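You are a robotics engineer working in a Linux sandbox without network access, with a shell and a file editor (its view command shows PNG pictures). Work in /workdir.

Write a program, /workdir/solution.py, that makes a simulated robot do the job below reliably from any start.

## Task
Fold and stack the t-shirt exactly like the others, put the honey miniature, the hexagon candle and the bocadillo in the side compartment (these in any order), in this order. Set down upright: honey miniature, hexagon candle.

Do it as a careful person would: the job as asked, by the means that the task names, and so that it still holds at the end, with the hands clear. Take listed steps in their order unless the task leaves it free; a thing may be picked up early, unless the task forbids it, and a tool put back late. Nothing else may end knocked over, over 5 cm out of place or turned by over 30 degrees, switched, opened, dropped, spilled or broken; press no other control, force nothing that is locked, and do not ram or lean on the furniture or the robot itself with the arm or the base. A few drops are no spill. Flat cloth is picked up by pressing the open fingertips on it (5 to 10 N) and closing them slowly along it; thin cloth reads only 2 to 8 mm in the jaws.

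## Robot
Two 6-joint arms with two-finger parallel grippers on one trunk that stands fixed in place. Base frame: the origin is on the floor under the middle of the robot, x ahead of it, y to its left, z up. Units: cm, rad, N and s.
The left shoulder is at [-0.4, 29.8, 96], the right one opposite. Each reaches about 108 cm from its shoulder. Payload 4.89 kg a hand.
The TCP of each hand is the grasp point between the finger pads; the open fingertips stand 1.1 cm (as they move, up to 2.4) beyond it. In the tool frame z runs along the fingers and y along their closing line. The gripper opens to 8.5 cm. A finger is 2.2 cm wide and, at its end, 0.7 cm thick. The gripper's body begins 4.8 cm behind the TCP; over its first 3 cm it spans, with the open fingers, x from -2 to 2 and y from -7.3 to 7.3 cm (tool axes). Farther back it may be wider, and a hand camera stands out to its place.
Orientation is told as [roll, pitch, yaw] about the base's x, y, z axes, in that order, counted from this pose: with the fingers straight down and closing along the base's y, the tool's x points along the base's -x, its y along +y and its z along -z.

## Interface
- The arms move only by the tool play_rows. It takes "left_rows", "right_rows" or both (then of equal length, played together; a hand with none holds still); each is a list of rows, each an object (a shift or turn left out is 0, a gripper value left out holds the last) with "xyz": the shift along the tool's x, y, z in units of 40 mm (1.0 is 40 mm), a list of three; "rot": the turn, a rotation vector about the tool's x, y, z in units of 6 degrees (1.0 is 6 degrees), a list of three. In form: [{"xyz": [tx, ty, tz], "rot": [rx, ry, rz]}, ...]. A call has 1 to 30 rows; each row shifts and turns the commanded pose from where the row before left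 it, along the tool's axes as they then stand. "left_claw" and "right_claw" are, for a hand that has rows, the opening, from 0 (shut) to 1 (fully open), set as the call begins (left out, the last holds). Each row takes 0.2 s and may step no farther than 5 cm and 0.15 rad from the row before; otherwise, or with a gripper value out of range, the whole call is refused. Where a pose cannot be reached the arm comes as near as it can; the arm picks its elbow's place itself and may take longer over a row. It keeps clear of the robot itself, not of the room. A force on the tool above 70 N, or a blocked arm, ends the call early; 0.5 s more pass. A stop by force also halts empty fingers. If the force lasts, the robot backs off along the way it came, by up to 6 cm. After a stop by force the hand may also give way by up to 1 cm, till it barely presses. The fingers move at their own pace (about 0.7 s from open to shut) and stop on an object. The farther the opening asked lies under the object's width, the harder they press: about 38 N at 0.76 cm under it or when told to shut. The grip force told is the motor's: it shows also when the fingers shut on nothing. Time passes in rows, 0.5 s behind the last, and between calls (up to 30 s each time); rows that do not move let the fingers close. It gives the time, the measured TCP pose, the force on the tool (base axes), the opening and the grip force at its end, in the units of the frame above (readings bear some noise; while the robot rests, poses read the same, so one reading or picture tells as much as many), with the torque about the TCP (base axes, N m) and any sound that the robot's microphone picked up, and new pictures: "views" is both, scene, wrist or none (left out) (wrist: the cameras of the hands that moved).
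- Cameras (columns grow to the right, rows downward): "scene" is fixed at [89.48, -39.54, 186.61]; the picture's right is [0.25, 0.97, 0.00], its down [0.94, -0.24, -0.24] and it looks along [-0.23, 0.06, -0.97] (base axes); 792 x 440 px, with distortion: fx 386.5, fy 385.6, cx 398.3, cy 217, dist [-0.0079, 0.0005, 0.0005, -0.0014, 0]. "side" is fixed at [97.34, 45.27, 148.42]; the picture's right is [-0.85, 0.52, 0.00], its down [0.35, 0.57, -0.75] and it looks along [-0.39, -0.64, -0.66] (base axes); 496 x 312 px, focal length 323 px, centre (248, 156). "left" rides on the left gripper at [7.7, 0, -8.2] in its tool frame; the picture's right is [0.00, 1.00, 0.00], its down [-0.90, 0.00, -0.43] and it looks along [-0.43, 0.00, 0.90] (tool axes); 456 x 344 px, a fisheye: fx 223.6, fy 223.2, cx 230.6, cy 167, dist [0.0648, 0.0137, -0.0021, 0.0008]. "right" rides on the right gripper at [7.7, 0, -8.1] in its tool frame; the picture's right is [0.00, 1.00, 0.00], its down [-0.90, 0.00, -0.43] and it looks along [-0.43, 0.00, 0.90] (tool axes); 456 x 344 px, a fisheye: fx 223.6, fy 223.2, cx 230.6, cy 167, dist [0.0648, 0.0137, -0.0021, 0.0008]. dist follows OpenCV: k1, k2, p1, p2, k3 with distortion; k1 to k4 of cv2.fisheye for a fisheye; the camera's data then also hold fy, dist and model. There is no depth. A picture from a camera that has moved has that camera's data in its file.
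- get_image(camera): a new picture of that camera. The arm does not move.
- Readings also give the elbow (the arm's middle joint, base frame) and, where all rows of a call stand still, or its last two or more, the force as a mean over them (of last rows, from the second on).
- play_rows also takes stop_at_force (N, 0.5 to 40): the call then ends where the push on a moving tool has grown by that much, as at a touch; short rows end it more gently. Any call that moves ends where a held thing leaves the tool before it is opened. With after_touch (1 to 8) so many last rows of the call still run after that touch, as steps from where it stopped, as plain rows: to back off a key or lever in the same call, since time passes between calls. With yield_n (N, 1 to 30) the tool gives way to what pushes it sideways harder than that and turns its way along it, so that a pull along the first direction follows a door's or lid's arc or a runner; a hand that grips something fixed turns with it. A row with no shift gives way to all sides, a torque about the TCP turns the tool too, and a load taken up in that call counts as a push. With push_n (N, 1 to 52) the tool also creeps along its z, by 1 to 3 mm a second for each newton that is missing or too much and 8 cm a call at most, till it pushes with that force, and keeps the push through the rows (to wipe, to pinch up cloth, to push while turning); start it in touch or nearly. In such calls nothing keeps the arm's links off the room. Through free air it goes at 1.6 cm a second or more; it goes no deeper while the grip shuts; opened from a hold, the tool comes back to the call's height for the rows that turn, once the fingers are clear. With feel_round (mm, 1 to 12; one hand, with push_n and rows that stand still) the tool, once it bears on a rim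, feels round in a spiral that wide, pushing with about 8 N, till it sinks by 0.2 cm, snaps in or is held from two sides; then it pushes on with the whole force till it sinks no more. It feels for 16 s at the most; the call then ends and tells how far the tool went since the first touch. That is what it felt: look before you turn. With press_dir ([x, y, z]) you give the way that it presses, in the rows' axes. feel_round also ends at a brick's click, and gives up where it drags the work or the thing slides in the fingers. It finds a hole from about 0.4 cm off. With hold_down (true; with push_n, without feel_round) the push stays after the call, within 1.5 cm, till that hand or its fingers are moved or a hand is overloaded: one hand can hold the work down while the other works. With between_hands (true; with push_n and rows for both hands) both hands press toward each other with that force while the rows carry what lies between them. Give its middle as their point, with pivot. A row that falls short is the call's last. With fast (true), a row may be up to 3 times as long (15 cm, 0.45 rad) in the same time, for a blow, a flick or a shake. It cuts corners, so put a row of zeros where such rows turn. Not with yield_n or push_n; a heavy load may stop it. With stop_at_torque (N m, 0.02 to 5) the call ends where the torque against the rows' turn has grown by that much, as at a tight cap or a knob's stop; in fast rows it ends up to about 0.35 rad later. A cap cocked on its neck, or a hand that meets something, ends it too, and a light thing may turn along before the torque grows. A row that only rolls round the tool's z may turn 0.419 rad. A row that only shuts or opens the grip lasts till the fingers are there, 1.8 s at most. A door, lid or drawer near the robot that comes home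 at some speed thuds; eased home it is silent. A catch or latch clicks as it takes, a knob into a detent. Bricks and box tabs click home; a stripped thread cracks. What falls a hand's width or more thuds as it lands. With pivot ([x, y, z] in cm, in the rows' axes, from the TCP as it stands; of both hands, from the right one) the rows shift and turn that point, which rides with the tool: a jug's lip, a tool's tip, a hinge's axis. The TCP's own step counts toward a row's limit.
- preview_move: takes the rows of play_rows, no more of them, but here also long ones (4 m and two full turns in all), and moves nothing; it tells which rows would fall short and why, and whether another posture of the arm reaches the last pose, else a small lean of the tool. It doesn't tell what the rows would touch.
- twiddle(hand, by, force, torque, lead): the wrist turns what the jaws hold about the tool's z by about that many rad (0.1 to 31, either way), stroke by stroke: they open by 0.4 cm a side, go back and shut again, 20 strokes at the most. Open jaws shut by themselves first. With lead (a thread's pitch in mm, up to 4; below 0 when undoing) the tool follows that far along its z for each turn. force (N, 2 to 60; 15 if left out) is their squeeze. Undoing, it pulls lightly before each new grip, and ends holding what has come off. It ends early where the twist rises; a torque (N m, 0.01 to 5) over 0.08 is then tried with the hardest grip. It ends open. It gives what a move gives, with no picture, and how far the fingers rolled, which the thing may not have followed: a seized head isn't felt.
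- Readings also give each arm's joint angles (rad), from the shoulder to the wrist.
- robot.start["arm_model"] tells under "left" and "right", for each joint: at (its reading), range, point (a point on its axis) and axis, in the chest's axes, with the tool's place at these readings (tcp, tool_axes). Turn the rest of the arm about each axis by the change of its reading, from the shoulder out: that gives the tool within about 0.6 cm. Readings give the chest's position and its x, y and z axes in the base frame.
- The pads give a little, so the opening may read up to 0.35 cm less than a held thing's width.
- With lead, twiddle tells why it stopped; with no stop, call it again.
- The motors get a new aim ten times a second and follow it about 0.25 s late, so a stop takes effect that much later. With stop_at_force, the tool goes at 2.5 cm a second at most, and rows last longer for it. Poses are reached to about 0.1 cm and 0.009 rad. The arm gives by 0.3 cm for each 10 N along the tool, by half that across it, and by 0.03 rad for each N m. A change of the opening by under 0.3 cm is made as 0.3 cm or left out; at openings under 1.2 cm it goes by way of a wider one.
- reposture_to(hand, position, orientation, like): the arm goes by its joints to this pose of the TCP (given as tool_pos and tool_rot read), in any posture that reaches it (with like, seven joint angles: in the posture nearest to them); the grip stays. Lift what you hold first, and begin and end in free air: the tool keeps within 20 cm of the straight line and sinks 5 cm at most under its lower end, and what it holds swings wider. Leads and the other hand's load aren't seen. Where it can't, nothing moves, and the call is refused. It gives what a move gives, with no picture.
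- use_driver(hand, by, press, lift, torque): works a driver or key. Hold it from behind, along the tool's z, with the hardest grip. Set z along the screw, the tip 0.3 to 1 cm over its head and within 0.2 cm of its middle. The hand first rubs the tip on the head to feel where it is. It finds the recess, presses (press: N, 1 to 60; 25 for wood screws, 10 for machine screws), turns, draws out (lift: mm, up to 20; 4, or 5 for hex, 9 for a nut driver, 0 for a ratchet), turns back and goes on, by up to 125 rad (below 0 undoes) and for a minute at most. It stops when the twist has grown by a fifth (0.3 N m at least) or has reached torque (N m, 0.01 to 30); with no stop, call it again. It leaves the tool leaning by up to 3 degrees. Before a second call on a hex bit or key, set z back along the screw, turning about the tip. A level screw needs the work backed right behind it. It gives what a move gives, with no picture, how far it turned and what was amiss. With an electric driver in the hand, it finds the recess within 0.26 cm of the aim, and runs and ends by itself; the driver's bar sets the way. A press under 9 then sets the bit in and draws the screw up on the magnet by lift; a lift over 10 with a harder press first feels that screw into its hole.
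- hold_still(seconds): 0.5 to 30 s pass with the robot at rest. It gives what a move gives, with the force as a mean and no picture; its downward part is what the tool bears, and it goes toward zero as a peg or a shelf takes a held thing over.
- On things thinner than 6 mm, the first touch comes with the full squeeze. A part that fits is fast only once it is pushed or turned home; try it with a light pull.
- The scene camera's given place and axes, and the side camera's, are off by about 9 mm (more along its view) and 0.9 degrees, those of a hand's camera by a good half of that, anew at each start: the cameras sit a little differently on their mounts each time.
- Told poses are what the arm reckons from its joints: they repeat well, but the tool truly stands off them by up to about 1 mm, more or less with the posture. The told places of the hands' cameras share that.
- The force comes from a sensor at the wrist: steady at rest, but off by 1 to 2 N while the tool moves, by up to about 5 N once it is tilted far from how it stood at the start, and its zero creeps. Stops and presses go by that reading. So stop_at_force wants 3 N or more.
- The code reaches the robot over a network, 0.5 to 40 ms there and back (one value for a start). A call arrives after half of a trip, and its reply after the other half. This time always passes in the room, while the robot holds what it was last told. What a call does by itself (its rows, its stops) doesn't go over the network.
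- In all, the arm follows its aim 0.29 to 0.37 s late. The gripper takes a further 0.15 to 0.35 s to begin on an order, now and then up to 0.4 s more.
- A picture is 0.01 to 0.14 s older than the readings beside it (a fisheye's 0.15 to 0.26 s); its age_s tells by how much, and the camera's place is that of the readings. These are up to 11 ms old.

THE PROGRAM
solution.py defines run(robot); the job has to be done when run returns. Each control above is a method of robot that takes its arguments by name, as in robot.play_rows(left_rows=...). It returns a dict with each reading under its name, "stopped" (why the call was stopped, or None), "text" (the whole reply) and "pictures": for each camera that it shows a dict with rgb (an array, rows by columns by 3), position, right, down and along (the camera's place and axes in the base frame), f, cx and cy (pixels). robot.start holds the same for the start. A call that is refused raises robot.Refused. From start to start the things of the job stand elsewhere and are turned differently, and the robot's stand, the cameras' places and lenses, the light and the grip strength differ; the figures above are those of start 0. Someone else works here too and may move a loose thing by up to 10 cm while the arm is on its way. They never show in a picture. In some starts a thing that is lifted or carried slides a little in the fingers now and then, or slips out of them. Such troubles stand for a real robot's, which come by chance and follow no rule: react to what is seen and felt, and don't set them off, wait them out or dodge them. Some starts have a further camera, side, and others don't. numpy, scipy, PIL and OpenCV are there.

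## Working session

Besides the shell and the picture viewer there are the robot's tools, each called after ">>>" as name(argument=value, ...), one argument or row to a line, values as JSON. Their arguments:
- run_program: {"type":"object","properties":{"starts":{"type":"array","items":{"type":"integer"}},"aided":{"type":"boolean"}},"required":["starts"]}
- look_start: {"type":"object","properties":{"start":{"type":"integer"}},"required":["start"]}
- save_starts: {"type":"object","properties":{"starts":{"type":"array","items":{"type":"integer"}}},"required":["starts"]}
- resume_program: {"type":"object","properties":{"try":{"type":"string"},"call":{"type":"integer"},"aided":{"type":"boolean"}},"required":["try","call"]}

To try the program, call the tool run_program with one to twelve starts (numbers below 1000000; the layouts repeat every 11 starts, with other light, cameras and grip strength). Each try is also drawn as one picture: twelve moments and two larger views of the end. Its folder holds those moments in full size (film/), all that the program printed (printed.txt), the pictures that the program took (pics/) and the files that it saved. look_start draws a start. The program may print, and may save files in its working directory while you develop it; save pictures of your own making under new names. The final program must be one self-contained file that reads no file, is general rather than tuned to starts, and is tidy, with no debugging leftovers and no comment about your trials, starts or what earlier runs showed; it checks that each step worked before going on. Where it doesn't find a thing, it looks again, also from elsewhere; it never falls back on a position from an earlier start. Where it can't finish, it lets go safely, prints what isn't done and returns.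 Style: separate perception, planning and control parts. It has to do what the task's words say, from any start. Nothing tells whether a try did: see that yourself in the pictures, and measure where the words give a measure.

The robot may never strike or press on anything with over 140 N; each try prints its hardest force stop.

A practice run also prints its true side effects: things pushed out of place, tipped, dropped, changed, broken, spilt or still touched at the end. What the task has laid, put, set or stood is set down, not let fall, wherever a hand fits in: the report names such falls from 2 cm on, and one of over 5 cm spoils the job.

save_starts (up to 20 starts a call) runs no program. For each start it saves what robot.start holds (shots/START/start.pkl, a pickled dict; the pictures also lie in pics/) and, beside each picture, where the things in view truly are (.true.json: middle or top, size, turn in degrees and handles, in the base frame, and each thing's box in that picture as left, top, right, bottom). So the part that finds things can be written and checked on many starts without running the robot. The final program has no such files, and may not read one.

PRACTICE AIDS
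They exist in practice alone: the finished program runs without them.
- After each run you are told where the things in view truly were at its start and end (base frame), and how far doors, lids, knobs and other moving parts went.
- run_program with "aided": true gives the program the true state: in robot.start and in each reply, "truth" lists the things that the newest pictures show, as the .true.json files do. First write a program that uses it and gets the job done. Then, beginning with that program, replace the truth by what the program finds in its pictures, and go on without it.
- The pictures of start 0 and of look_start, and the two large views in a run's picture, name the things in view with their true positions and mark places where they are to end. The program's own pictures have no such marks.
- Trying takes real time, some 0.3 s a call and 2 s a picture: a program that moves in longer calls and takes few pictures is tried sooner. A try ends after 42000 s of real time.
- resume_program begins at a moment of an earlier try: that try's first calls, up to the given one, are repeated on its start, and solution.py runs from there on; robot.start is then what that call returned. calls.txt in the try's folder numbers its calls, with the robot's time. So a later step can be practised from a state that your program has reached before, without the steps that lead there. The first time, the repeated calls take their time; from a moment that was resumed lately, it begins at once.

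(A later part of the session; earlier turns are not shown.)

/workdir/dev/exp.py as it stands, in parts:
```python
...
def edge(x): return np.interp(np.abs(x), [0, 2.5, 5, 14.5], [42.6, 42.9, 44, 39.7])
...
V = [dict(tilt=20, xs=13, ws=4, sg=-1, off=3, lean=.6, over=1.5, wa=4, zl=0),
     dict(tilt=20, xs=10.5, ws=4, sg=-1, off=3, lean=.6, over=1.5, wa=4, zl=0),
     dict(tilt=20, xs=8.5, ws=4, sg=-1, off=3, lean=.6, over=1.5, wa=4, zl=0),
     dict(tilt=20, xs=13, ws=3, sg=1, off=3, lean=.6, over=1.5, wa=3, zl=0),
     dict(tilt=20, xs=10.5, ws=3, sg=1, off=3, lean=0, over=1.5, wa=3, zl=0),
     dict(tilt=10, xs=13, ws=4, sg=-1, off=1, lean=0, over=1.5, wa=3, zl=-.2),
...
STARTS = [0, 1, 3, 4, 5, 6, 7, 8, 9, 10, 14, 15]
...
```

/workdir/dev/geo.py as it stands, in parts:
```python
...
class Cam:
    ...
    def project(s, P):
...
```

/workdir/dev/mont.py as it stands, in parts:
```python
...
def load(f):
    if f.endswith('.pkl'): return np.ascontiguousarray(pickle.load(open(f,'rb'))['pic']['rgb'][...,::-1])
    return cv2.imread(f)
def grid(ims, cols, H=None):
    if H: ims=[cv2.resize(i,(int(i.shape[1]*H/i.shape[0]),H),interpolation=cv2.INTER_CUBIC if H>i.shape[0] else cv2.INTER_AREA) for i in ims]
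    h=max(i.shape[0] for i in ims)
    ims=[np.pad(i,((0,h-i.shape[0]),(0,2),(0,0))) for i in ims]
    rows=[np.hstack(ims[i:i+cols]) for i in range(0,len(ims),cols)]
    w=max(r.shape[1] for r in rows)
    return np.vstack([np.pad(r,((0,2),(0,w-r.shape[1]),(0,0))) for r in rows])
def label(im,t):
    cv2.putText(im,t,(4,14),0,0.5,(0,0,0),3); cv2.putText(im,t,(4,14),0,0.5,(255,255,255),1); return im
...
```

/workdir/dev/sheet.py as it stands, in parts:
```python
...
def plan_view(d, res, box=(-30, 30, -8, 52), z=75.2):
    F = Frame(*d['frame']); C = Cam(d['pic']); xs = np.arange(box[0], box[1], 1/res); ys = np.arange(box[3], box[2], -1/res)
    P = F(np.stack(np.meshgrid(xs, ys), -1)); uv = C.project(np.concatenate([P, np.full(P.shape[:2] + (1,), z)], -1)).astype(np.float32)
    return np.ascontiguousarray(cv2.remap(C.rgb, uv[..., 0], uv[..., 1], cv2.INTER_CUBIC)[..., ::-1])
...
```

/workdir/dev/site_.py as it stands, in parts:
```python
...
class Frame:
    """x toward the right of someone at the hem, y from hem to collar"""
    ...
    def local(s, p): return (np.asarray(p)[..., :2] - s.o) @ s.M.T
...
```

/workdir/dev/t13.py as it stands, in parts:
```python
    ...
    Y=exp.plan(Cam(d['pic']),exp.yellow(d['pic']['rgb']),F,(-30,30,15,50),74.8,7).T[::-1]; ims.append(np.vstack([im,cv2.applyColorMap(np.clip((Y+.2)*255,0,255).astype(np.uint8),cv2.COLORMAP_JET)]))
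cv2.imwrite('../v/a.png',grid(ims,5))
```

View /workdir/v/a.png

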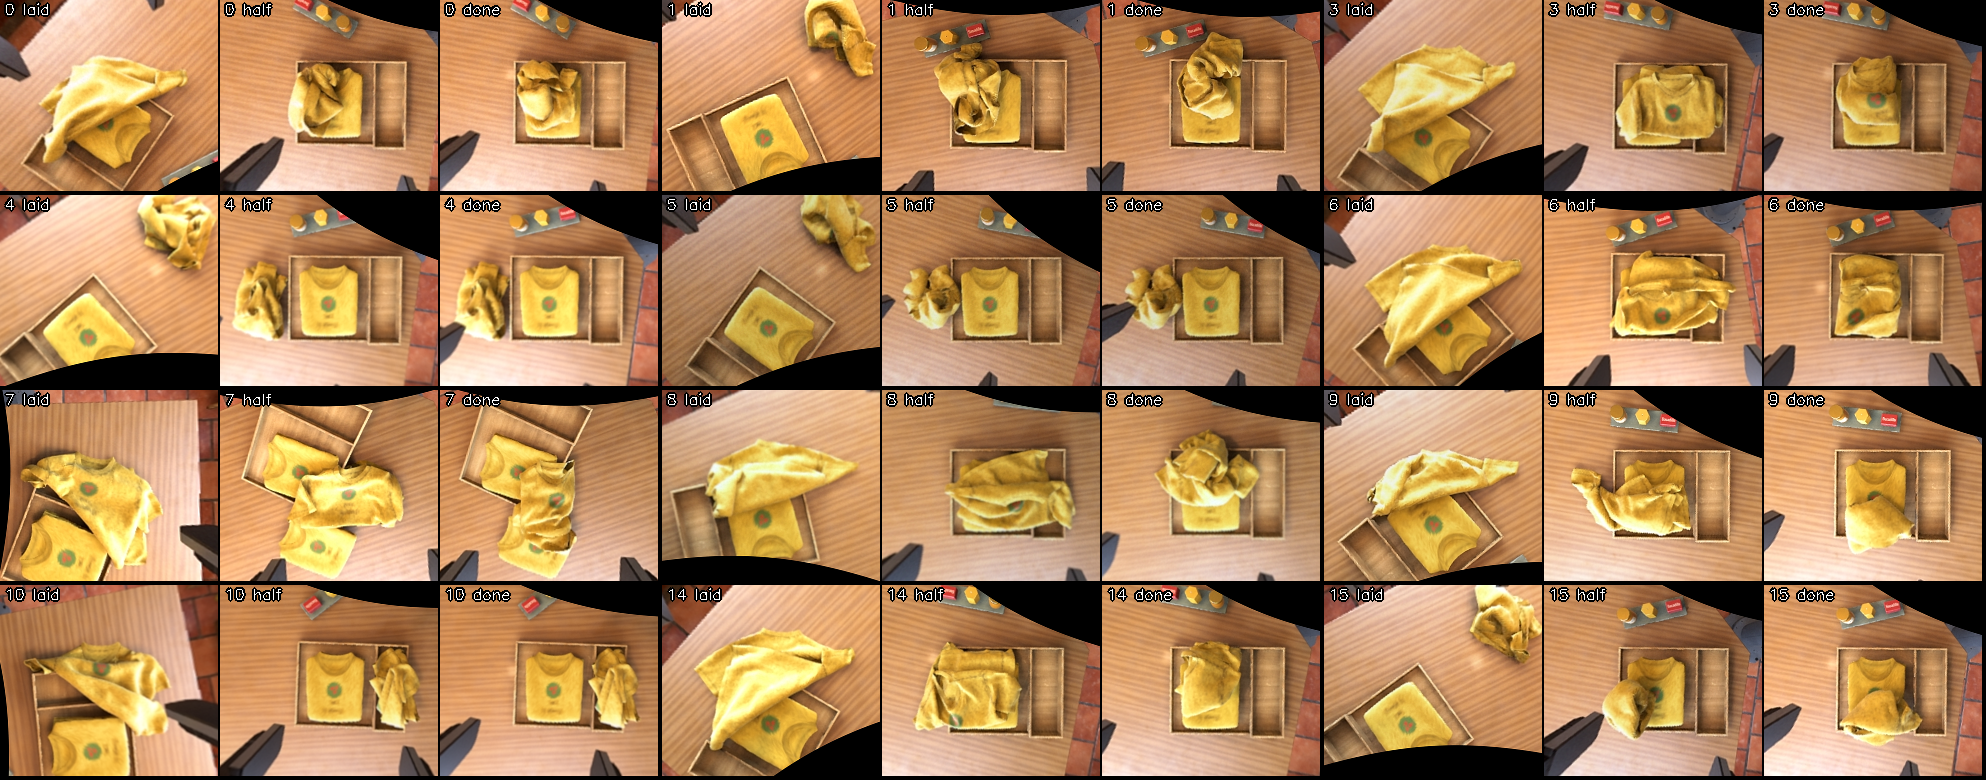

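```bash
cd /workdir/runs; for s in 0 1 3 4 5 7 8 9 10 14 15; do echo == $s; grep -E "hang|air grasp|!!|collar|shut L|== sh|Lh|over pile|half laid" 009_start$s/log.txt | cut -c1-170 | sed 's/F\[[^]]*\]//g; s/\[[0-9.]*s r[0-9]*\]//' ; done
```

```text
== 0
  hang [ 76.6 -28.  106. ] [ 79.9 -28.6  90.8] [ 68.3 -25.9  92.8] [ 75.8 -27.1 140.3] [ 74.6 -32.8 115.2]
  hang [ 76.6 -28.  106. ] [ 80.  -28.7  90.8] [ 68.4 -25.7  92.8] [ 75.8 -27.1 140.3] [ 74.5 -32.8 115.2]
#15  air grasp L[ 80.4 -30.2] z91.20  w0.24 R[ 76. -27.] z139.94  w0.24 
collar 0.96 [-2.5 33. ] -0.16
#31    shut L[83.7  7.1] z74.89  w3.24 R[ 86.  -18.8] z74.84  w0.49 
   !! stopped in row 7 (left hand): the held thing left the tool; the commanded pose is now the measured one
#32  over pile L[74.2  6.5] z96.73  w0.0 R[ 78.9 -18.2] z96.61  w0.43 stopped in row 7 (left hand): the held thing left the
  == sh [-14.  -9.  -2.] [  9.1 -14.9  -3.7] [-12.6 -19.   -4.6] [-20.4  13.9  17.4] [-18.6   3.6   6.2] top 20.1
Lh 40.37894736842105 {'left': 0.0, 'right': 0.0}
#42  half laid L[50.9  3.8] z80.45  w0.0 R[ 73.3 -13.7] z80.56  w0.43 
#50    shut L[80.2  2.9] z79.43  w0.0 R[ 70.5 -10.1] z80.40  w0.81 
   !! stopped in row 5 (right hand): the held thing left the tool; the commanded pose is now the measured one
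#83    down R[58.2  8.1] z76.72  w3.65 stopped in row 4 (right hand): the force on the tool changed by as much as was asked; the commanded pos
#91    down R[53.   1.7] z75.63  w3.4 stopped in row 4 (right hand): the force on the tool changed by as much as was asked; the commanded p
== 1
  hang [ 73.8 -25.4 106.2] [ 80.6 -28.7  91. ] [ 69.5 -29.8  93.3] [ 76.3 -27.1 139.9] [ 79.  -33.3 116.5]
  hang [ 73.6 -25.1 106.2] [ 80.2 -28.   90.9] [ 69.4 -28.9  93.3] [ 76.2 -27.1 139.9] [ 78.7 -33.2 116.5]
#15  air grasp L[ 80.5 -29.5] z91.31  w0.0 R[ 76.  -27.1] z139.93  w0.29 
collar 2.66 [-12.   53.5] -0.04
   !! left hand out of reach, approached as far as the arm can: row 8 (row 8: joint 3 at its end (1 is at the shoulder); short by 5.2 cm and 0.052 rad)
   !! left hand out of reach, approached as far as the arm can: row 1 (row 1: joint 3 at its end (1 is at the shoulder); short by 2.3 cm and 0.017 rad)
#35    shut L[101.4 -12.8] z80.08  w0.0 R[104.8 -33.7] z75.46  w0.15 
#36  over pile L[45.9 -4.6] z122.78  w0.0 R[ 56.7 -22.9] z122.72  w0.15 
  == sh [-7.4 12.5 21.6] [-7.8  7.8 36.9] [-4.  16.8  4.9] [-6.5 12.2 -2.7] [-9.7  5.7  0.9] top 43.6
Lh 34.51052631578948 {'left': 0.0, 'right': 0.0}
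#46  half laid L[52.  1.] z80.55  w0.0 R[ 64.6 -19.9] z80.65  w0.11 
#54    shut L[ 73.  -11.6] z79.50  w0.0 R[ 59.2 -20.2] z80.30  w0.65 
#77    down R[61.8  5.5] z77.27  w4.2 stopped in row 5 (right hand): the force on the tool changed by as much as was asked; the commanded p
#84    down R[54.6  1.3] z77.43  w3.65 stopped in row 3 (right hand): the force on the tool changed by as much as was asked; the commanded 
#92    down R[47.6 -3. ] z75.33  w3.4 stopped in row 5 (right hand): the force on the tool changed by as much as was asked; the commanded p
== 3
  hang [ 74.9 -24.9 106.5] [ 78.8 -29.3  91.3] [ 69.1 -24.6  93. ] [ 75.7 -27.1 140.2] [ 75.6 -34.1 115.6]
  hang [ 74.9 -24.8 106.5] [ 79.4 -29.2  91.3] [ 69. -25.  93.] [ 75.7 -27.1 140.2] [ 76.1 -34.1 115.5]
#15  air grasp L[ 79.7 -30.6] z91.69  w0.32 R[ 76. -27.] z140.01  w0.28 
collar 0.46 [-2.5 38.5] 0.0
#31    shut L[86.3 -2.1] z74.76  w0.24 R[ 86.7 -19.1] z74.81  w0.2 
#32  over pile L[42.7 -7.4] z123.63  w0.24 R[ 56.9 -17. ] z123.65  w0.2 
  == sh [-1.3 13.9  3.1] [15.4 11.5  3.3] [22.  11.4 28.8] [-7.3 13.3 28.3] [ 6.5 10.  46.4] top 47.5
Lh 41.21578947368422 {'left': -0.05000000000000071, 'right': 0.05000000000000071}
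#39  half laid L[43.6 -6. ] z80.51  w0.24 R[ 57.8 -15.6] z80.53  w0.2 
#47    shut L[68.7 -1. ] z79.51  w0.0 R[ 59.5 -14.4] z79.91  w0.8 
   !! right hand out of reach, approached as far as the arm can: row 9 (row 9: the arm would meet the other arm; short by 3.2 cm and 0.14 rad)
   !! right hand out of reach, approached as far as the arm can: row 1 (row 1: the arm would meet the other arm; short by 5.9 cm and 0.0 rad)
#78    down R[46.5  2.9] z76.60  w3.64 stopped in row 5 (right hand): the force on the tool changed by as much as was asked; the commanded pos
   !! right hand out of reach, approached as far as the arm can: row 2 (row 2: the arm would meet the other arm; short by 4.4 cm and 0.0 rad)
#86    down R[41.8 -4.1] z75.52  w3.4 stopped in row 5 (right hand): the force on the tool changed by as much as was asked; the commanded pose
== 4
  hang [ 79.8 -27.7 105.3] [ 80.6 -26.7  90.1] [ 69.8 -33.9  93.4] [ 76.  -27.1 140. ] [ 78.4 -28.2 115.8]
  hang [ 79.5 -26.9 105.2] [ 80.2 -25.2  90. ] [ 69.7 -33.6  93.4] [ 76.  -27.1 140. ] [ 78.1 -27.6 115.8]
#15  air grasp L[ 80.5 -26.7] z90.37  w0.0 R[ 76.  -27.1] z139.97  w0.3 
collar 2.61 [-12.   50.5] -0.12
#35    shut L[ 92.4 -14. ] z75.15  w0.0 R[100.6 -38.8] z75.19  w0.42 
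#36  over pile L[ 46.8 -20.1] z121.52  w0.0 R[ 67.6 -35.9] z121.57  w0.27 
  == sh [-18.1  10.5   0.7] [-21.6   8.4  -2.3] [-16.9   4.4  16. ] [-24.4  15.2  23.3] [-21.2   9.1  40.9] top 44.2
Lh 40.37894736842105 {'left': 0.0, 'right': 0.0}
#46  half laid L[ 47.  -17.3] z80.47  w0.0 R[ 70.3 -34.9] z80.53  w0.27 
   !! right hand out of reach, approached as far as the arm can: row 2 (row 2: joint 6 at its end (1 is at the shoulder); short by 2.3 cm and 0.017 rad)
#54    shut L[61.6 -6.4] z79.60  w0.0 R[ 51.7 -19.5] z79.68  w0.0 
#77    down R[49.2  1.7] z77.42  w4.22 stopped in row 5 (right hand): the force on the tool changed by as much as was asked; the commanded 
#84    down R[44.3 -5. ] z76.84  w3.65 stopped in row 5 (right hand): the force on the tool changed by as much as was asked; the commanded 
#92    down R[ 39.5 -11.6] z75.40  w3.38 stopped in row 5 (right hand): the force on the tool changed by as much as was asked; the commande
== 5
  hang [ 73.2 -27.4 105.5] [ 80.8 -27.5  90.4] [ 70.2 -31.7  93.2] [ 76.3 -27.  140.2] [ 80.2 -31.7 116.5]
  hang [ 73.1 -27.1 105.5] [ 80.7 -27.   90.4] [ 70.2 -31.2  93.2] [ 76.2 -27.  140.2] [ 80.1 -31.6 116.5]
#15  air grasp L[ 80.9 -28.5] z90.80  w0.0 R[ 76. -27.] z139.99  w0.27 
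collar 2.52 [-12.   52.5] -0.24
   !! stopped in row 1 (left hand): the force on the tool passed its limit at 70 N (the readings are from after the stop); the commanded pose is now the measured one
#35    shut L[ 96.5 -11.1] z75.09  w0.0 R[103.7 -30.7] z75.24  w0.23 
   !! right hand out of reach, approached as far as the arm can: row 12 (row 12: joint 6 at its end (1 is at the shoulder); short by 2.5 cm and 0.087 rad)
#36  over pile L[ 62.3 -14.7] z122.22  w0.0 R[ 80.4 -27. ] z120.58  w0.19 
  == sh [-24.9   8.1  34.5] [-26.6   4.1  37.3] [-27.2   9.8   7.5] [-22.4   7.5   3.7] [-22.8   2.2   0.9] top 42.4
Lh 34.51052631578948 {'left': 0.0, 'right': 0.0}
   !! right hand out of reach, approached as far as the arm can: row 1 (row 1: joint 6 at its end (1 is at the shoulder); short by 0.9 cm and 0.035 rad)
#46  half laid L[ 56.  -11.1] z80.48  w0.0 R[ 77.6 -23.8] z80.49  w0.19 
#54    shut L[64.4 -2.7] z79.62  w0.0 R[ 56.2 -16.8] z79.70  w0.0 
#77    down R[51.2  3.7] z77.59  w4.22 stopped in row 5 (right hand): the force on the tool changed by as much as was asked; the commanded 
#84    down R[47.2 -3.6] z76.82  w3.65 stopped in row 5 (right hand): the force on the tool changed by as much as was asked; the commanded pos
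#92    down R[ 43.1 -10.7] z75.47  w3.38 stopped in row 5 (right hand): the force on the tool changed by as much as was asked; the commande
== 7
  hang [ 71.9 -30.6 106.5] [ 79.  -26.4  90.5] [ 73.4 -29.8  93.4] [ 76.3 -27.1 139.9] [ 75.9 -30.6 115.5]
  hang [ 72.3 -30.  106.5] [ 78.6 -25.1  90.5] [ 73.6 -28.6  93.3] [ 76.3 -27.1 139.9] [ 76.3 -30.  115.4]
#15  air grasp L[ 78.9 -26.5] z90.86  w0.23 R[ 76.1 -27. ] z139.99  w0.27 
collar 0.42 [-4.5 33.5] -0.2
#31    shut L[66.8  9.7] z74.89  w0.36 R[47.4 -2.6] z75.30  w0.97 
#32  over pile L[50.5 -6.3] z122.16  w0.32 R[ 59.5 -27.6] z122.34  w0.23 
  == sh [-3.4  6.6  5.6] [15.9  7.4  4.8] [21.2 12.5 30.2] [-11.    7.7  32.7] [ 6.8 11.4 46.5] top 48.0
Lh 37.85789473684211 {'left': 0.1999999999999993, 'right': -0.1999999999999993}
#40  half laid L[54.8 -3.8] z80.44  w0.27 R[ 64.2 -26.2] z80.60  w0.23 
#48    shut L[ 76.9 -17.9] z79.24  w0.23 R[ 62.  -24.1] z80.52  w0.17 
   !! stopped in row 5 (right hand): the force on the tool passed its limit at 71 N (the readings are from after the stop); the commanded pose is now the measured one
   !! stopped in row 3 (right hand): the held thing left the tool; the commanded pose is now the measured one
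#71    down R[ 45.4 -30.2] z85.02  w3.8 stopped in row 8 (right hand): the force on the tool changed by as much as was asked; the commanded
   !! stopped in row 6 (right hand): the force on the tool passed its limit at 70 N (the readings are from after the stop); the commanded pose is now the measured one
   !! stopped in row 1 (right hand): the held thing left the tool; the commanded pose is now the measured one
   !! stopped in row 8 (right hand): the force on the tool passed its limit at 70 N (the readings are from after the stop); the commanded pose is now the measured one
#79    down R[ 45.1 -32.5] z81.93  w3.67 stopped in row 2 (right hand): the force on the tool changed by as much as was asked; the commande
   !! stopped in row 6 (right hand): the force on the tool passed its limit at 70 N (the readings are from after the stop); the commanded pose is now the measured one
== 8
  hang [ 81.3 -26.5 104.4] [ 77.8 -28.   88.5] [ 68.7 -31.1  91. ] [ 75.8 -26.8 138.4] [ 77.1 -33.8 113. ]
  hang [ 81.7 -26.7 104.4] [ 78.2 -27.2  88.5] [ 68.8 -29.1  90.8] [ 75.8 -26.8 138.4] [ 76.4 -33.4 112.9]
#15  air grasp L[ 78.5 -28.6] z88.87  w0.29 R[ 76.1 -27. ] z139.97  w0.25 
collar 0.43 [-3.5 37. ] 0.08
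#34    shut L[81.4 -8.9] z74.76  w0.32 R[ 89.2 -33.7] z74.86  w0.44 
#35  over pile L[ 47.1 -11.5] z121.55  w0.32 R[ 61.7 -33. ] z121.58  w0.4 
  == sh [-12.8   9.7  15.9] [13.8 14.   5.9] [23.1  9.2 29.8] [-12.9  10.2  37.3] [10.   7.7 41.1] top 44.5
Lh 34.928947368421056 {'left': 0.7750000000000021, 'right': -0.7750000000000021}
#43  half laid L[53.3 -6.5] z80.52  w0.32 R[ 68.6 -29.1] z80.51  w0.4 
#51    shut L[ 76.1 -19. ] z79.23  w0.0 R[ 62.7 -28.2] z79.54  w0.32 
   !! stopped in row 3 (left hand): the held thing left the tool; the commanded pose is now the measured one
#74    down R[63.8 -2.2] z77.53  w4.2 stopped in row 4 (right hand): the force on the tool changed by as much as was asked; the commanded p
#81    down R[56.8 -7. ] z76.91  w3.65 stopped in row 4 (right hand): the force on the tool changed by as much as was asked; the commanded 
   !! stopped in row 6 (right hand): the held thing left the tool; the commanded pose is now the measured one
#90    down R[ 50.  -11.7] z75.02  w3.0 stopped in row 12 (right hand): the force on the tool changed by as much as was asked; the commanded p
== 9
  hang [ 74.5 -24.5 106.2] [ 79.3 -29.9  91. ] [ 68.9 -25.3  92.8] [ 75.9 -27.1 140.4] [ 76.1 -33.8 115.5]
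  hang [ 74.7 -24.2 106.2] [ 79.3 -29.7  91. ] [ 69.3 -24.7  92.7] [ 75.9 -27.1 140.4] [ 75.8 -33.7 115.5]
#15  air grasp L[ 79.6 -31.2] z91.36  w0.2 R[ 76.1 -27. ] z139.92  w0.25 
collar 0.66 [-2. 33.] -0.12
#32    shut L[79.6  0.3] z75.13  w0.59 R[ 86.8 -21.6] z74.89  w0.31 
#33  over pile L[ 57.5 -18.9] z122.25  w0.48 R[ 75.4 -33.4] z122.28  w0.31 
  == sh [ 2.3  6.7 30.6] [ 6.2 12.5 32.2] [-3.7  6.6 11.5] [-24.1   6.7  37.4] [-19.6   7.5  32.4] top 45.2
Lh 34.05789473684211 {'left': 0.0, 'right': 0.0}
#40  half laid L[ 62.8 -12. ] z80.50  w0.48 R[ 81.  -26.7] z80.50  w0.31 
#48    shut L[71.5 -4.7] z79.49  w0.48 R[ 61.3 -17.6] z79.34  w0.0 
#71    down R[57.9  4.8] z77.57  w4.2 stopped in row 5 (right hand): the force on the tool changed by as much as was asked; the commanded pose
#78    down R[52.9 -1.6] z76.78  w3.64 stopped in row 5 (right hand): the force on the tool changed by as much as was asked; the commanded 
#86    down R[47.5 -8.1] z76.30  w3.39 stopped in row 2 (right hand): the force on the tool changed by as much as was asked; the commanded 
== 10
  hang [ 75.2 -24.2 111.3] [ 72.2 -27.6 106.8] [ 75.4 -33.3 113.8] [ 76. -27. 140.] [ 74.6 -32.2 130.2]
  hang [ 75.1 -24.1 111.3] [ 72.2 -27.6 106.8] [ 75.3 -33.3 113.8] [ 76. -27. 140.] [ 74.6 -32.2 130.2]
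#15  air grasp L[ 73.6 -28.2] z107.18  w0.27 R[ 76. -27.] z140.00  w0.27 
collar 0.54 [-2. 35.] 0.0
   !! stopped in row 10 (right hand): the held thing left the tool; the commanded pose is now the measured one
#32    shut L[79.7 21.1] z74.69  w0.48 R[55.6  5.1] z74.40  w5.61 
   !! stopped in row 5 (right hand): the held thing left the tool; the commanded pose is now the measured one
#33  over pile L[81.6 17.3] z86.95  w0.44 R[58.3  1.1] z86.83  w0.0 stopped in row 5 (right hand): the held thing left the 
  == sh [ 21.6 -14.4  -4.4] [  2.4 -23.7  -4.5] [ 17.2 -28.1   3.4] [29.8 11.8 -4.6] [ 27.  -13.7  -2.6] top 9.4
Lh 39.7 {'left': 0.0, 'right': 0.0}
#43  half laid L[57.6  2.6] z80.57  w0.44 R[ 77.5 -21.8] z80.57  w0.0 
#51    shut L[86.5 -6.4] z79.41  w0.0 R[ 73.8 -16.6] z79.34  w0.0 
#74    down R[71.7 10.1] z78.82  w4.22 stopped in row 3 (right hand): the force on the tool changed by as much as was asked; the commanded 
#82    down R[65.1  4.8] z78.66  w3.64 stopped in row 2 (right hand): the force on the tool changed by as much as was asked; the commanded 
#90    down R[58.5 -0.5] z76.31  w3.4 stopped in row 3 (right hand): the force on the tool changed by as much as was asked; the commanded p
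== 14
  hang [ 78.2 -29.3 106.2] [ 81.1 -28.1  91.2] [ 71.2 -29.9  93.2] [ 75.6 -27.2 140.6] [ 76.  -30.8 115. ]
  hang [ 78.3 -29.  106.2] [ 81.5 -27.4  91.2] [ 71.5 -29.4  93.1] [ 75.6 -27.2 140.6] [ 76.1 -30.6 115. ]
#15  air grasp L[ 81.8 -28.8] z91.56  w0.24 R[ 75.9 -27. ] z140.09  w0.24 
collar 0.49 [ 6.5 38. ] -0.28
#31    shut L[83.   7.6] z74.74  w0.24 R[ 87.2 -11. ] z74.76  w0.24 
#32  over pile L[ 52.7 -14.1] z123.20  w0.24 R[ 68.3 -24.8] z123.25  w0.24 
  == sh [-8.1 13.7  1.3] [ 6.  12.2  9.1] [ 7.5 11.7 38.4] [-18.1  15.9  20.2] [-15.9  10.5  44.1] top 46.3
Lh 38.463157894736845 {'left': -1.75, 'right': 1.75}
#39  half laid L[ 55.  -10.3] z80.55  w0.24 R[ 70.8 -21.2] z80.53  w0.24 
#47    shut L[63.6  2.4] z79.30  w0.0 R[ 54.6 -11.2] z79.65  w0.48 
   !! stopped in row 3 (left hand): the held thing left the tool; the commanded pose is now the measured one
   !! right hand out of reach, approached as far as the arm can: row 9 (row 9: the arm would meet the other arm; short by 3.4 cm and 0.14 rad)
   !! right hand out of reach, approached as far as the arm can: row 1 (row 1: the arm would meet the other arm; short by 5.6 cm and 0.0 rad)
#79    down R[46.6  2.7] z76.78  w3.64 stopped in row 5 (right hand): the force on the tool changed by as much as was asked; the commanded 
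   !! right hand out of reach, approached as far as the arm can: row 2 (row 2: the arm would meet the other arm; short by 4.3 cm and 0.0 rad)
#87    down R[41.9 -4.1] z75.53  w3.4 stopped in row 4 (right hand): the force on the tool changed by as much as was asked; the commanded p
== 15
  hang [ 76.3 -32.1 105.5] [ 79.8 -28.5  90.4] [ 69.9 -32.6  93.5] [ 75.9 -27.1 140. ] [ 78.9 -28.  116.4]
  hang [ 76.5 -31.8 105.4] [ 79.5 -27.   90.3] [ 70.  -32.5  93.5] [ 75.9 -27.1 140. ] [ 78.9 -27.5 116.4]
#15  air grasp L[ 79.7 -28.5] z90.68  w0.0 R[ 76. -27.] z139.92  w0.25 
collar 2.84 [-12.  43.] -0.48
#35    shut L[ 83.3 -17.9] z74.74  w0.0 R[100.  -35.2] z75.56  w0.56 
#36  over pile L[ 37.3 -12.9] z122.04  w0.0 R[ 56.5 -27.3] z122.02  w0.53 
  == sh [-6.3  7.9 29.7] [-4.9  6.  15.6] [-12.   13.3  29.5] [-4.5 18.5 33.5] [-8.3  7.8 43.9] top 47.2
Lh 33.83157894736842 {'left': 0.0, 'right': 0.0}
#46  half laid L[41.4 -4.8] z80.44  w0.0 R[ 63.1 -21.2] z80.51  w0.48 
#54    shut L[ 66.4 -10. ] z79.66  w0.31 R[ 56.5 -23.1] z79.27  w0.0 
#77    down R[49.3  1.5] z77.35  w4.2 stopped in row 5 (right hand): the force on the tool changed by as much as was asked; the commanded pose
#84    down R[44.3 -5. ] z76.76  w3.64 stopped in row 5 (right hand): the force on the tool changed by as much as was asked; the commanded pos
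#92    down R[ 39.5 -11.6] z75.36  w3.39 stopped in row 5 (right hand): the force on the tool changed by as much as was asked; the commanded p
```

```bash
cd /workdir/dev; cat > t14.py <<'E'
from sheet import *
import exp
ims=[]
for s in (0,3,6,7,10,14):
    d=pickle.load(open(glob.glob(f'/workdir/runs/009_start{s}/*laid_*.pkl')[0],'rb')); F=Frame(*d['frame']); G=Frame(*pickle.load(open(f'/workdir/runs/009_start{s}/fit.pk','rb')))
    im=plan_view(d,10,(-30,30,12,50),74.8); xs=np.arange(-14,14.1,1); v=exp.V[exp.STARTS.index(s)]
    for p in F.local(G(np.c_[xs,exp.edge(xs)])): cv2.circle(im,(int((p[0]+30)*10),int((50-p[1])*10)),1,(0,0,255),-1)
    for sg in (1,-1):
        p=F.local(G((sg*v['xs'],exp.edge(v['xs'])-3))); cv2.circle(im,(int((p[0]+30)*10),int((50-p[1])*10)),4,(255,0,0),-1)
    ims.append(label(im,str(s)))
cv2.imwrite('../v/a.png',grid(ims,3))
E
python t14.py
```

```text
(no output)
```

View /workdir/v/a.png

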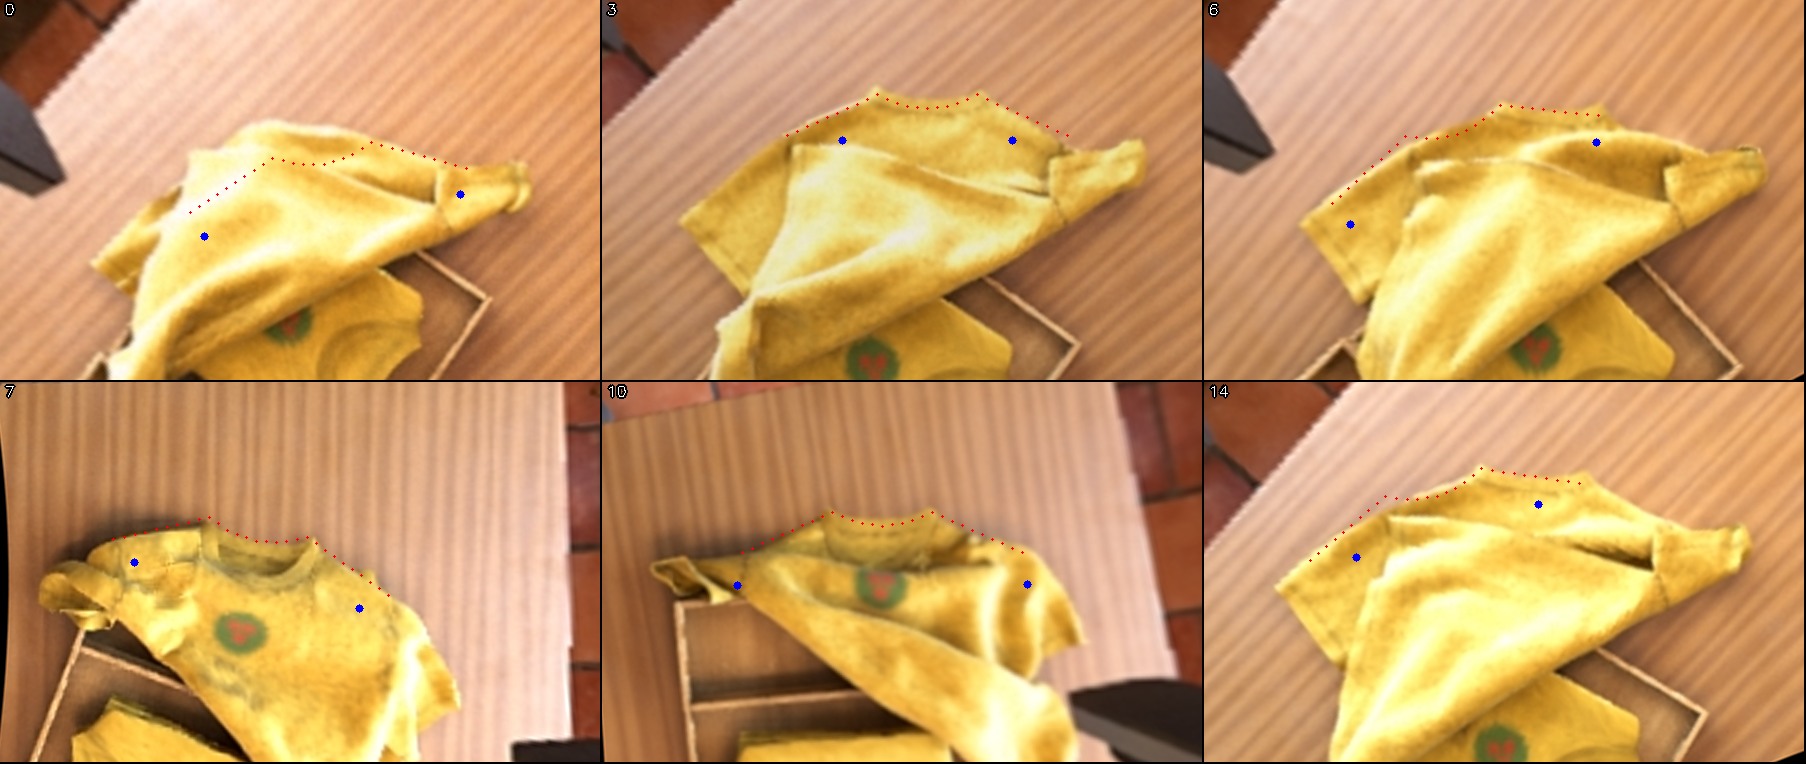

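```bash
cd /workdir/dev; ls ../runs/009_start3 ../runs/009_start7 | tr '\n' ' '; cat > crop.py <<'E'
#!/usr/bin/env python3
"""crop.py out cols size_cm files... : crops round the shirt's true centre"""
import sys
from mot import *; from mont import *
ims=[]
for f in sys.argv[4:]:
    d=pickle.load(open(f,'rb')); C=Cam(d['pic']); t=[t for t in d['truth'] or [] if t['name']=='yellow t-shirt']
    c=np.array(t[0]['centre']) if t else (np.array(d['state']['left_tool_pos'])+d['state']['right_tool_pos'])/2-[0,0,15]
    uv=C.project(c); r=float(sys.argv[3])/2*C.fx/np.linalg.norm(c-C.pos); N=int(os.environ.get('N',400)); k=N/2/r
    im=cv2.warpAffine(np.ascontiguousarray(C.rgb[...,::-1]),np.array([[k,0,N/2-k*uv[0]],[0,k,N/2-k*uv[1]]]),(N,N),flags=cv2.INTER_CUBIC)
    ims.append(label(im,f.split('start')[-1][:-4]))
cv2.imwrite(f'/workdir/v/{sys.argv[1]}.png',grid(ims,int(sys.argv[2])))
E
python crop.py a 5 60 ../runs/009_start3/*{sh,u}_s*.pkl ../runs/009_start3/*half*.pkl ../runs/009_start7/*{sh,u}_s*.pkl ../runs/009_start7/*half*.pkl ../runs/009_start3/*{a,z}_s*.pkl ../runs/009_start3/*done_r*.pkl
```

```text
../runs/009_start3: 00pile_right.pkl 01heap_right.pkl 02hang_left.pkl 03hang_left.pkl 04diag_scene.pkl 05diag_side.pkl 06laid_right.pkl 07sh_scene.pkl 08sh_side.pkl 09u_scene.pkl 10u_side.pkl 11half_right.pkl 12a_scene.pkl 13a_side.pkl 14z_scene.pkl 15z_side.pkl 16done_right.pkl 17done_scene.pkl 18done_side.pkl 19gifts_right.pkl 20end_right.pkl calls.txt film film.png fit.pk log.txt pics printed.txt solution.py  ../runs/009_start7: 00pile_right.pkl 01heap_right.pkl 02hang_left.pkl 03hang_left.pkl 04diag_scene.pkl 05diag_side.pkl 06laid_right.pkl 07sh_scene.pkl 08sh_side.pkl 09u_scene.pkl 10u_side.pkl 11half_right.pkl 12a_scene.pkl 13a_side.pkl 14z_scene.pkl 15z_side.pkl 16done_right.pkl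 17done_scene.pkl 18done_side.pkl 19gifts_right.pkl 20end_right.pkl calls.txt film film.png fit.pk log.txt pics printed.txt solution.py 
```

View /workdir/v/a.png

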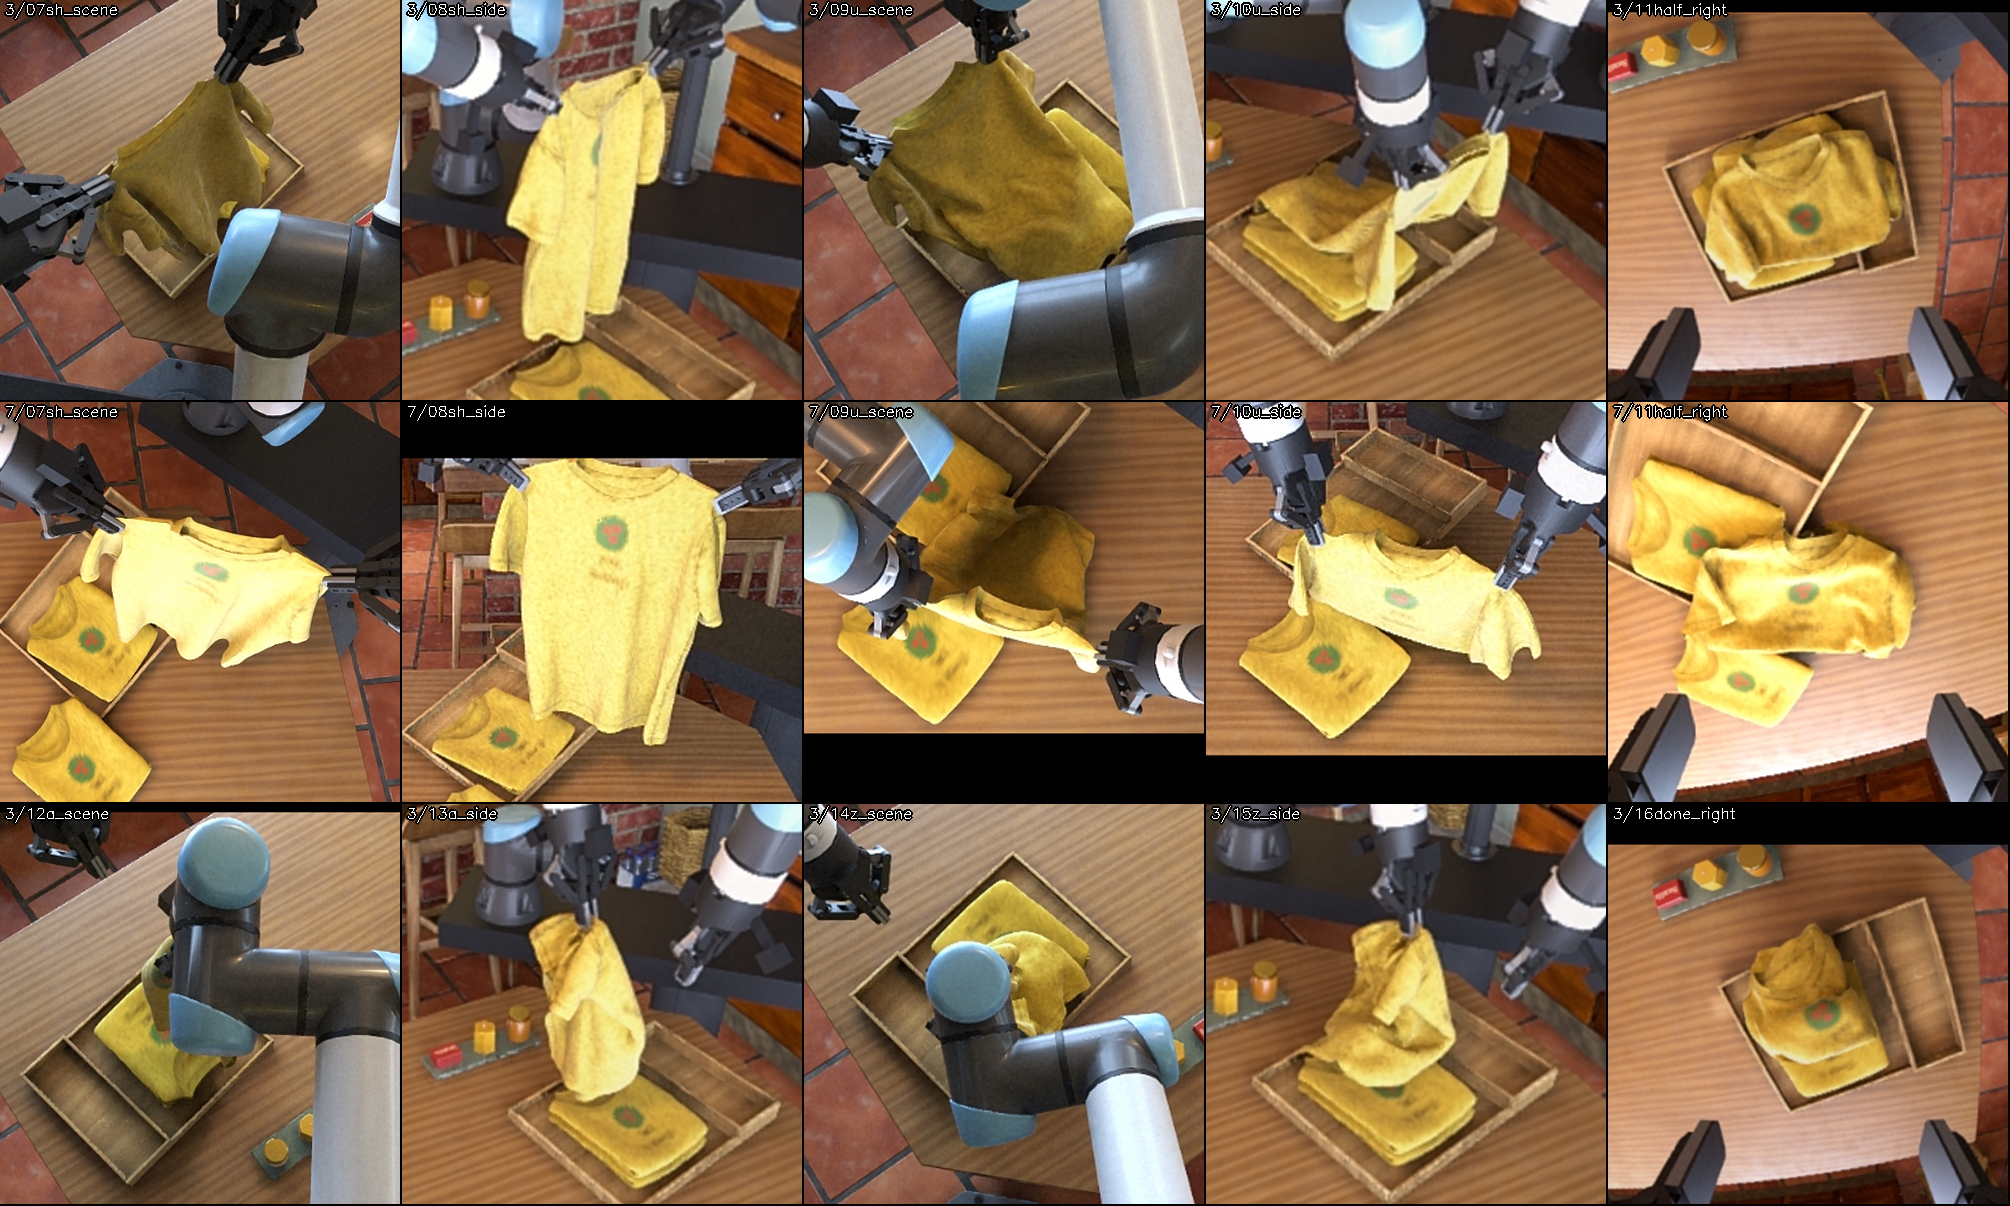

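```bash
cd /workdir/dev; for s in 0 3 6 7 8 9 10 14; do echo == $s $(head -1 ../runs/009_start$s/log.txt | cut -c1-14) $(grep -m12 stretch ../runs/009_start$s/log.txt | awk '{printf "%s:%s ",$2,$3}'); grep -E "== (diag|laid)" ../runs/009_start$s/log.txt; done; N=330 python crop.py a 6 70 ../runs/009_start{0,3,6,7,8,9}/*diag_side*.pkl ../runs/009_start{0,3,6,7,8,9}/*diag_scene*.pkl  ../runs/009_start{0,3,6,7,8,9}/*laid_r*.pkl 2>&1 | tail -1
```

```text
== 0 {'tilt': 20, ' 43.5:0.35 45.0:0.69 46.5:1.26 48.0:2.37 26.1:0.21 27.1:0.12 28.1:-0.0 29.1:0.16
  == diag [ 0.4 44.6 23.6] [12.  44.8 46.8] [12.4 39.5 23.2] [-32.3  44.2  31.7] [-11.5  42.   20.1] top 51.1
  == laid [10.1 33.6  0.7] [13.9  9.7  2.8] [18.3 24.4  0.2] [-23.   32.5   2.7] [-1.9 38.3  0.8] top 9.1
== 3 {'tilt': 20, ' 43.5:0.71 45.0:0.53 46.5:1.16 48.0:1.69 18.0:1.48
  == diag [ 0.2 45.8 22.8] [12.8 44.5 46.9] [11.8 42.5 19.7] [-32.2  44.   31.7] [-12.7  42.1  17. ] top 50.3
  == laid [10.2 32.3  0.7] [14.6 12.3  5.1] [20.8 27.8  0.4] [-23.   33.8   1.3] [-2.4 39.2  0.3] top 9.7
== 6 {'tilt': 10, ' 43.5:-0.25 45.0:-0.09 46.5:0.22 48.0:0.26 49.5:0.85 51.0:1.31 27.0:0.68 28.0:1.78
  == diag [-5.6 46.  23.3] [12.8 42.7 44. ] [ 5.6 39.9 16.6] [-36.8  43.   35.3] [-19.2  41.4  18. ] top 46.6
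  == laid [ 9.5 32.9  1. ] [12.6  6.1  0.9] [20.1 28.2  0.2] [-23.4  33.7   2. ] [-2.9 39.2  0.3] top 7.3
== 7 {'tilt': 10, ' 43.5:0.04 45.0:1.0 46.5:1.3 48.0:1.64 24.0:0.94 25.0:2.24
  == diag [-5.  39.8 21.7] [11.7 42.9 43.5] [ 4.8 50.4 28.2] [-35.3  43.   35.3] [-15.8  43.2  22.7] top 50.6
  == laid [ 7.3 29.1  0.3] [11.   3.6  1. ] [15.5 19.   0.6] [-24.1  29.    0.3] [-3.7 33.8  0.3] top 6.6
== 8 {'tilt': 30, ' 43.5:0.15 45.0:0.23 46.5:0.52 48.0:0.63 49.5:0.81 51.0:1.01 52.5:1.34 27.0:0.87 28.0:2.0
  == diag [ 5.  45.9 25.4] [15.5 45.9 52.1] [13.  39.3 22. ] [-29.2  45.3  25.4] [-5.4 43.  16.2] top 54.4
  == laid [ 9.9 30.8  1. ] [14.7 19.5  6.8] [16.6 26.6  2.4] [-23.6  32.2   0.6] [-1.  39.4  0.4] top 10.7
== 9 {'tilt': 30, ' 43.5:0.2 45.0:-0.1 46.5:0.47 48.0:0.82 49.5:1.99 24.0:1.02
  == diag [ 5.1 44.4 26.1] [13.5 45.1 50.9] [14.5 40.5 24.8] [-28.5  45.2  27.6] [-6.1 43.2 19.4] top 54.4
  == laid [ 9.3 28.8  0.6] [13.4 19.6  5.9] [18.6 23.5  1.3] [-24.   32.2   0.8] [-1.7 36.5  0.3] top 10.1
== 10 {'tilt': 20, ' 43.5:0.0 45.0:0.17 46.5:0.46 48.0:0.84 49.5:1.68 29.3:-0.3 30.3:0.2 31.3:-0.4 32.3:0.17
  == diag [ 0.4 42.  24.2] [12.9 45.1 47.7] [10.2 43.  23.2] [-32.7  44.4  31.1] [-11.6  44.   18.6] top 52.1
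  == laid [ 6.6 28.7  0.5] [16.9 11.4  0.3] [18.  25.4  0.2] [-23.7  31.4   2.6] [-1.6 36.8  0.3] top 6.6
== 14 {'tilt': 15, ' 43.5:0.27 45.0:0.23 46.5:0.38 48.0:1.42 20.0:1.48
  == diag [-2.4 46.1 21.5] [12.2 43.2 45.5] [ 9.  39.2 17.3] [-34.1  43.   34. ] [-16.3  41.5  16.3] top 47.8
  == laid [10.9 35.6  1.1] [13.9  7.8  2.1] [21.3 29.6  0.2] [-23.3  33.6   1.8] [-2.5 40.   0.3] top 7.8
```

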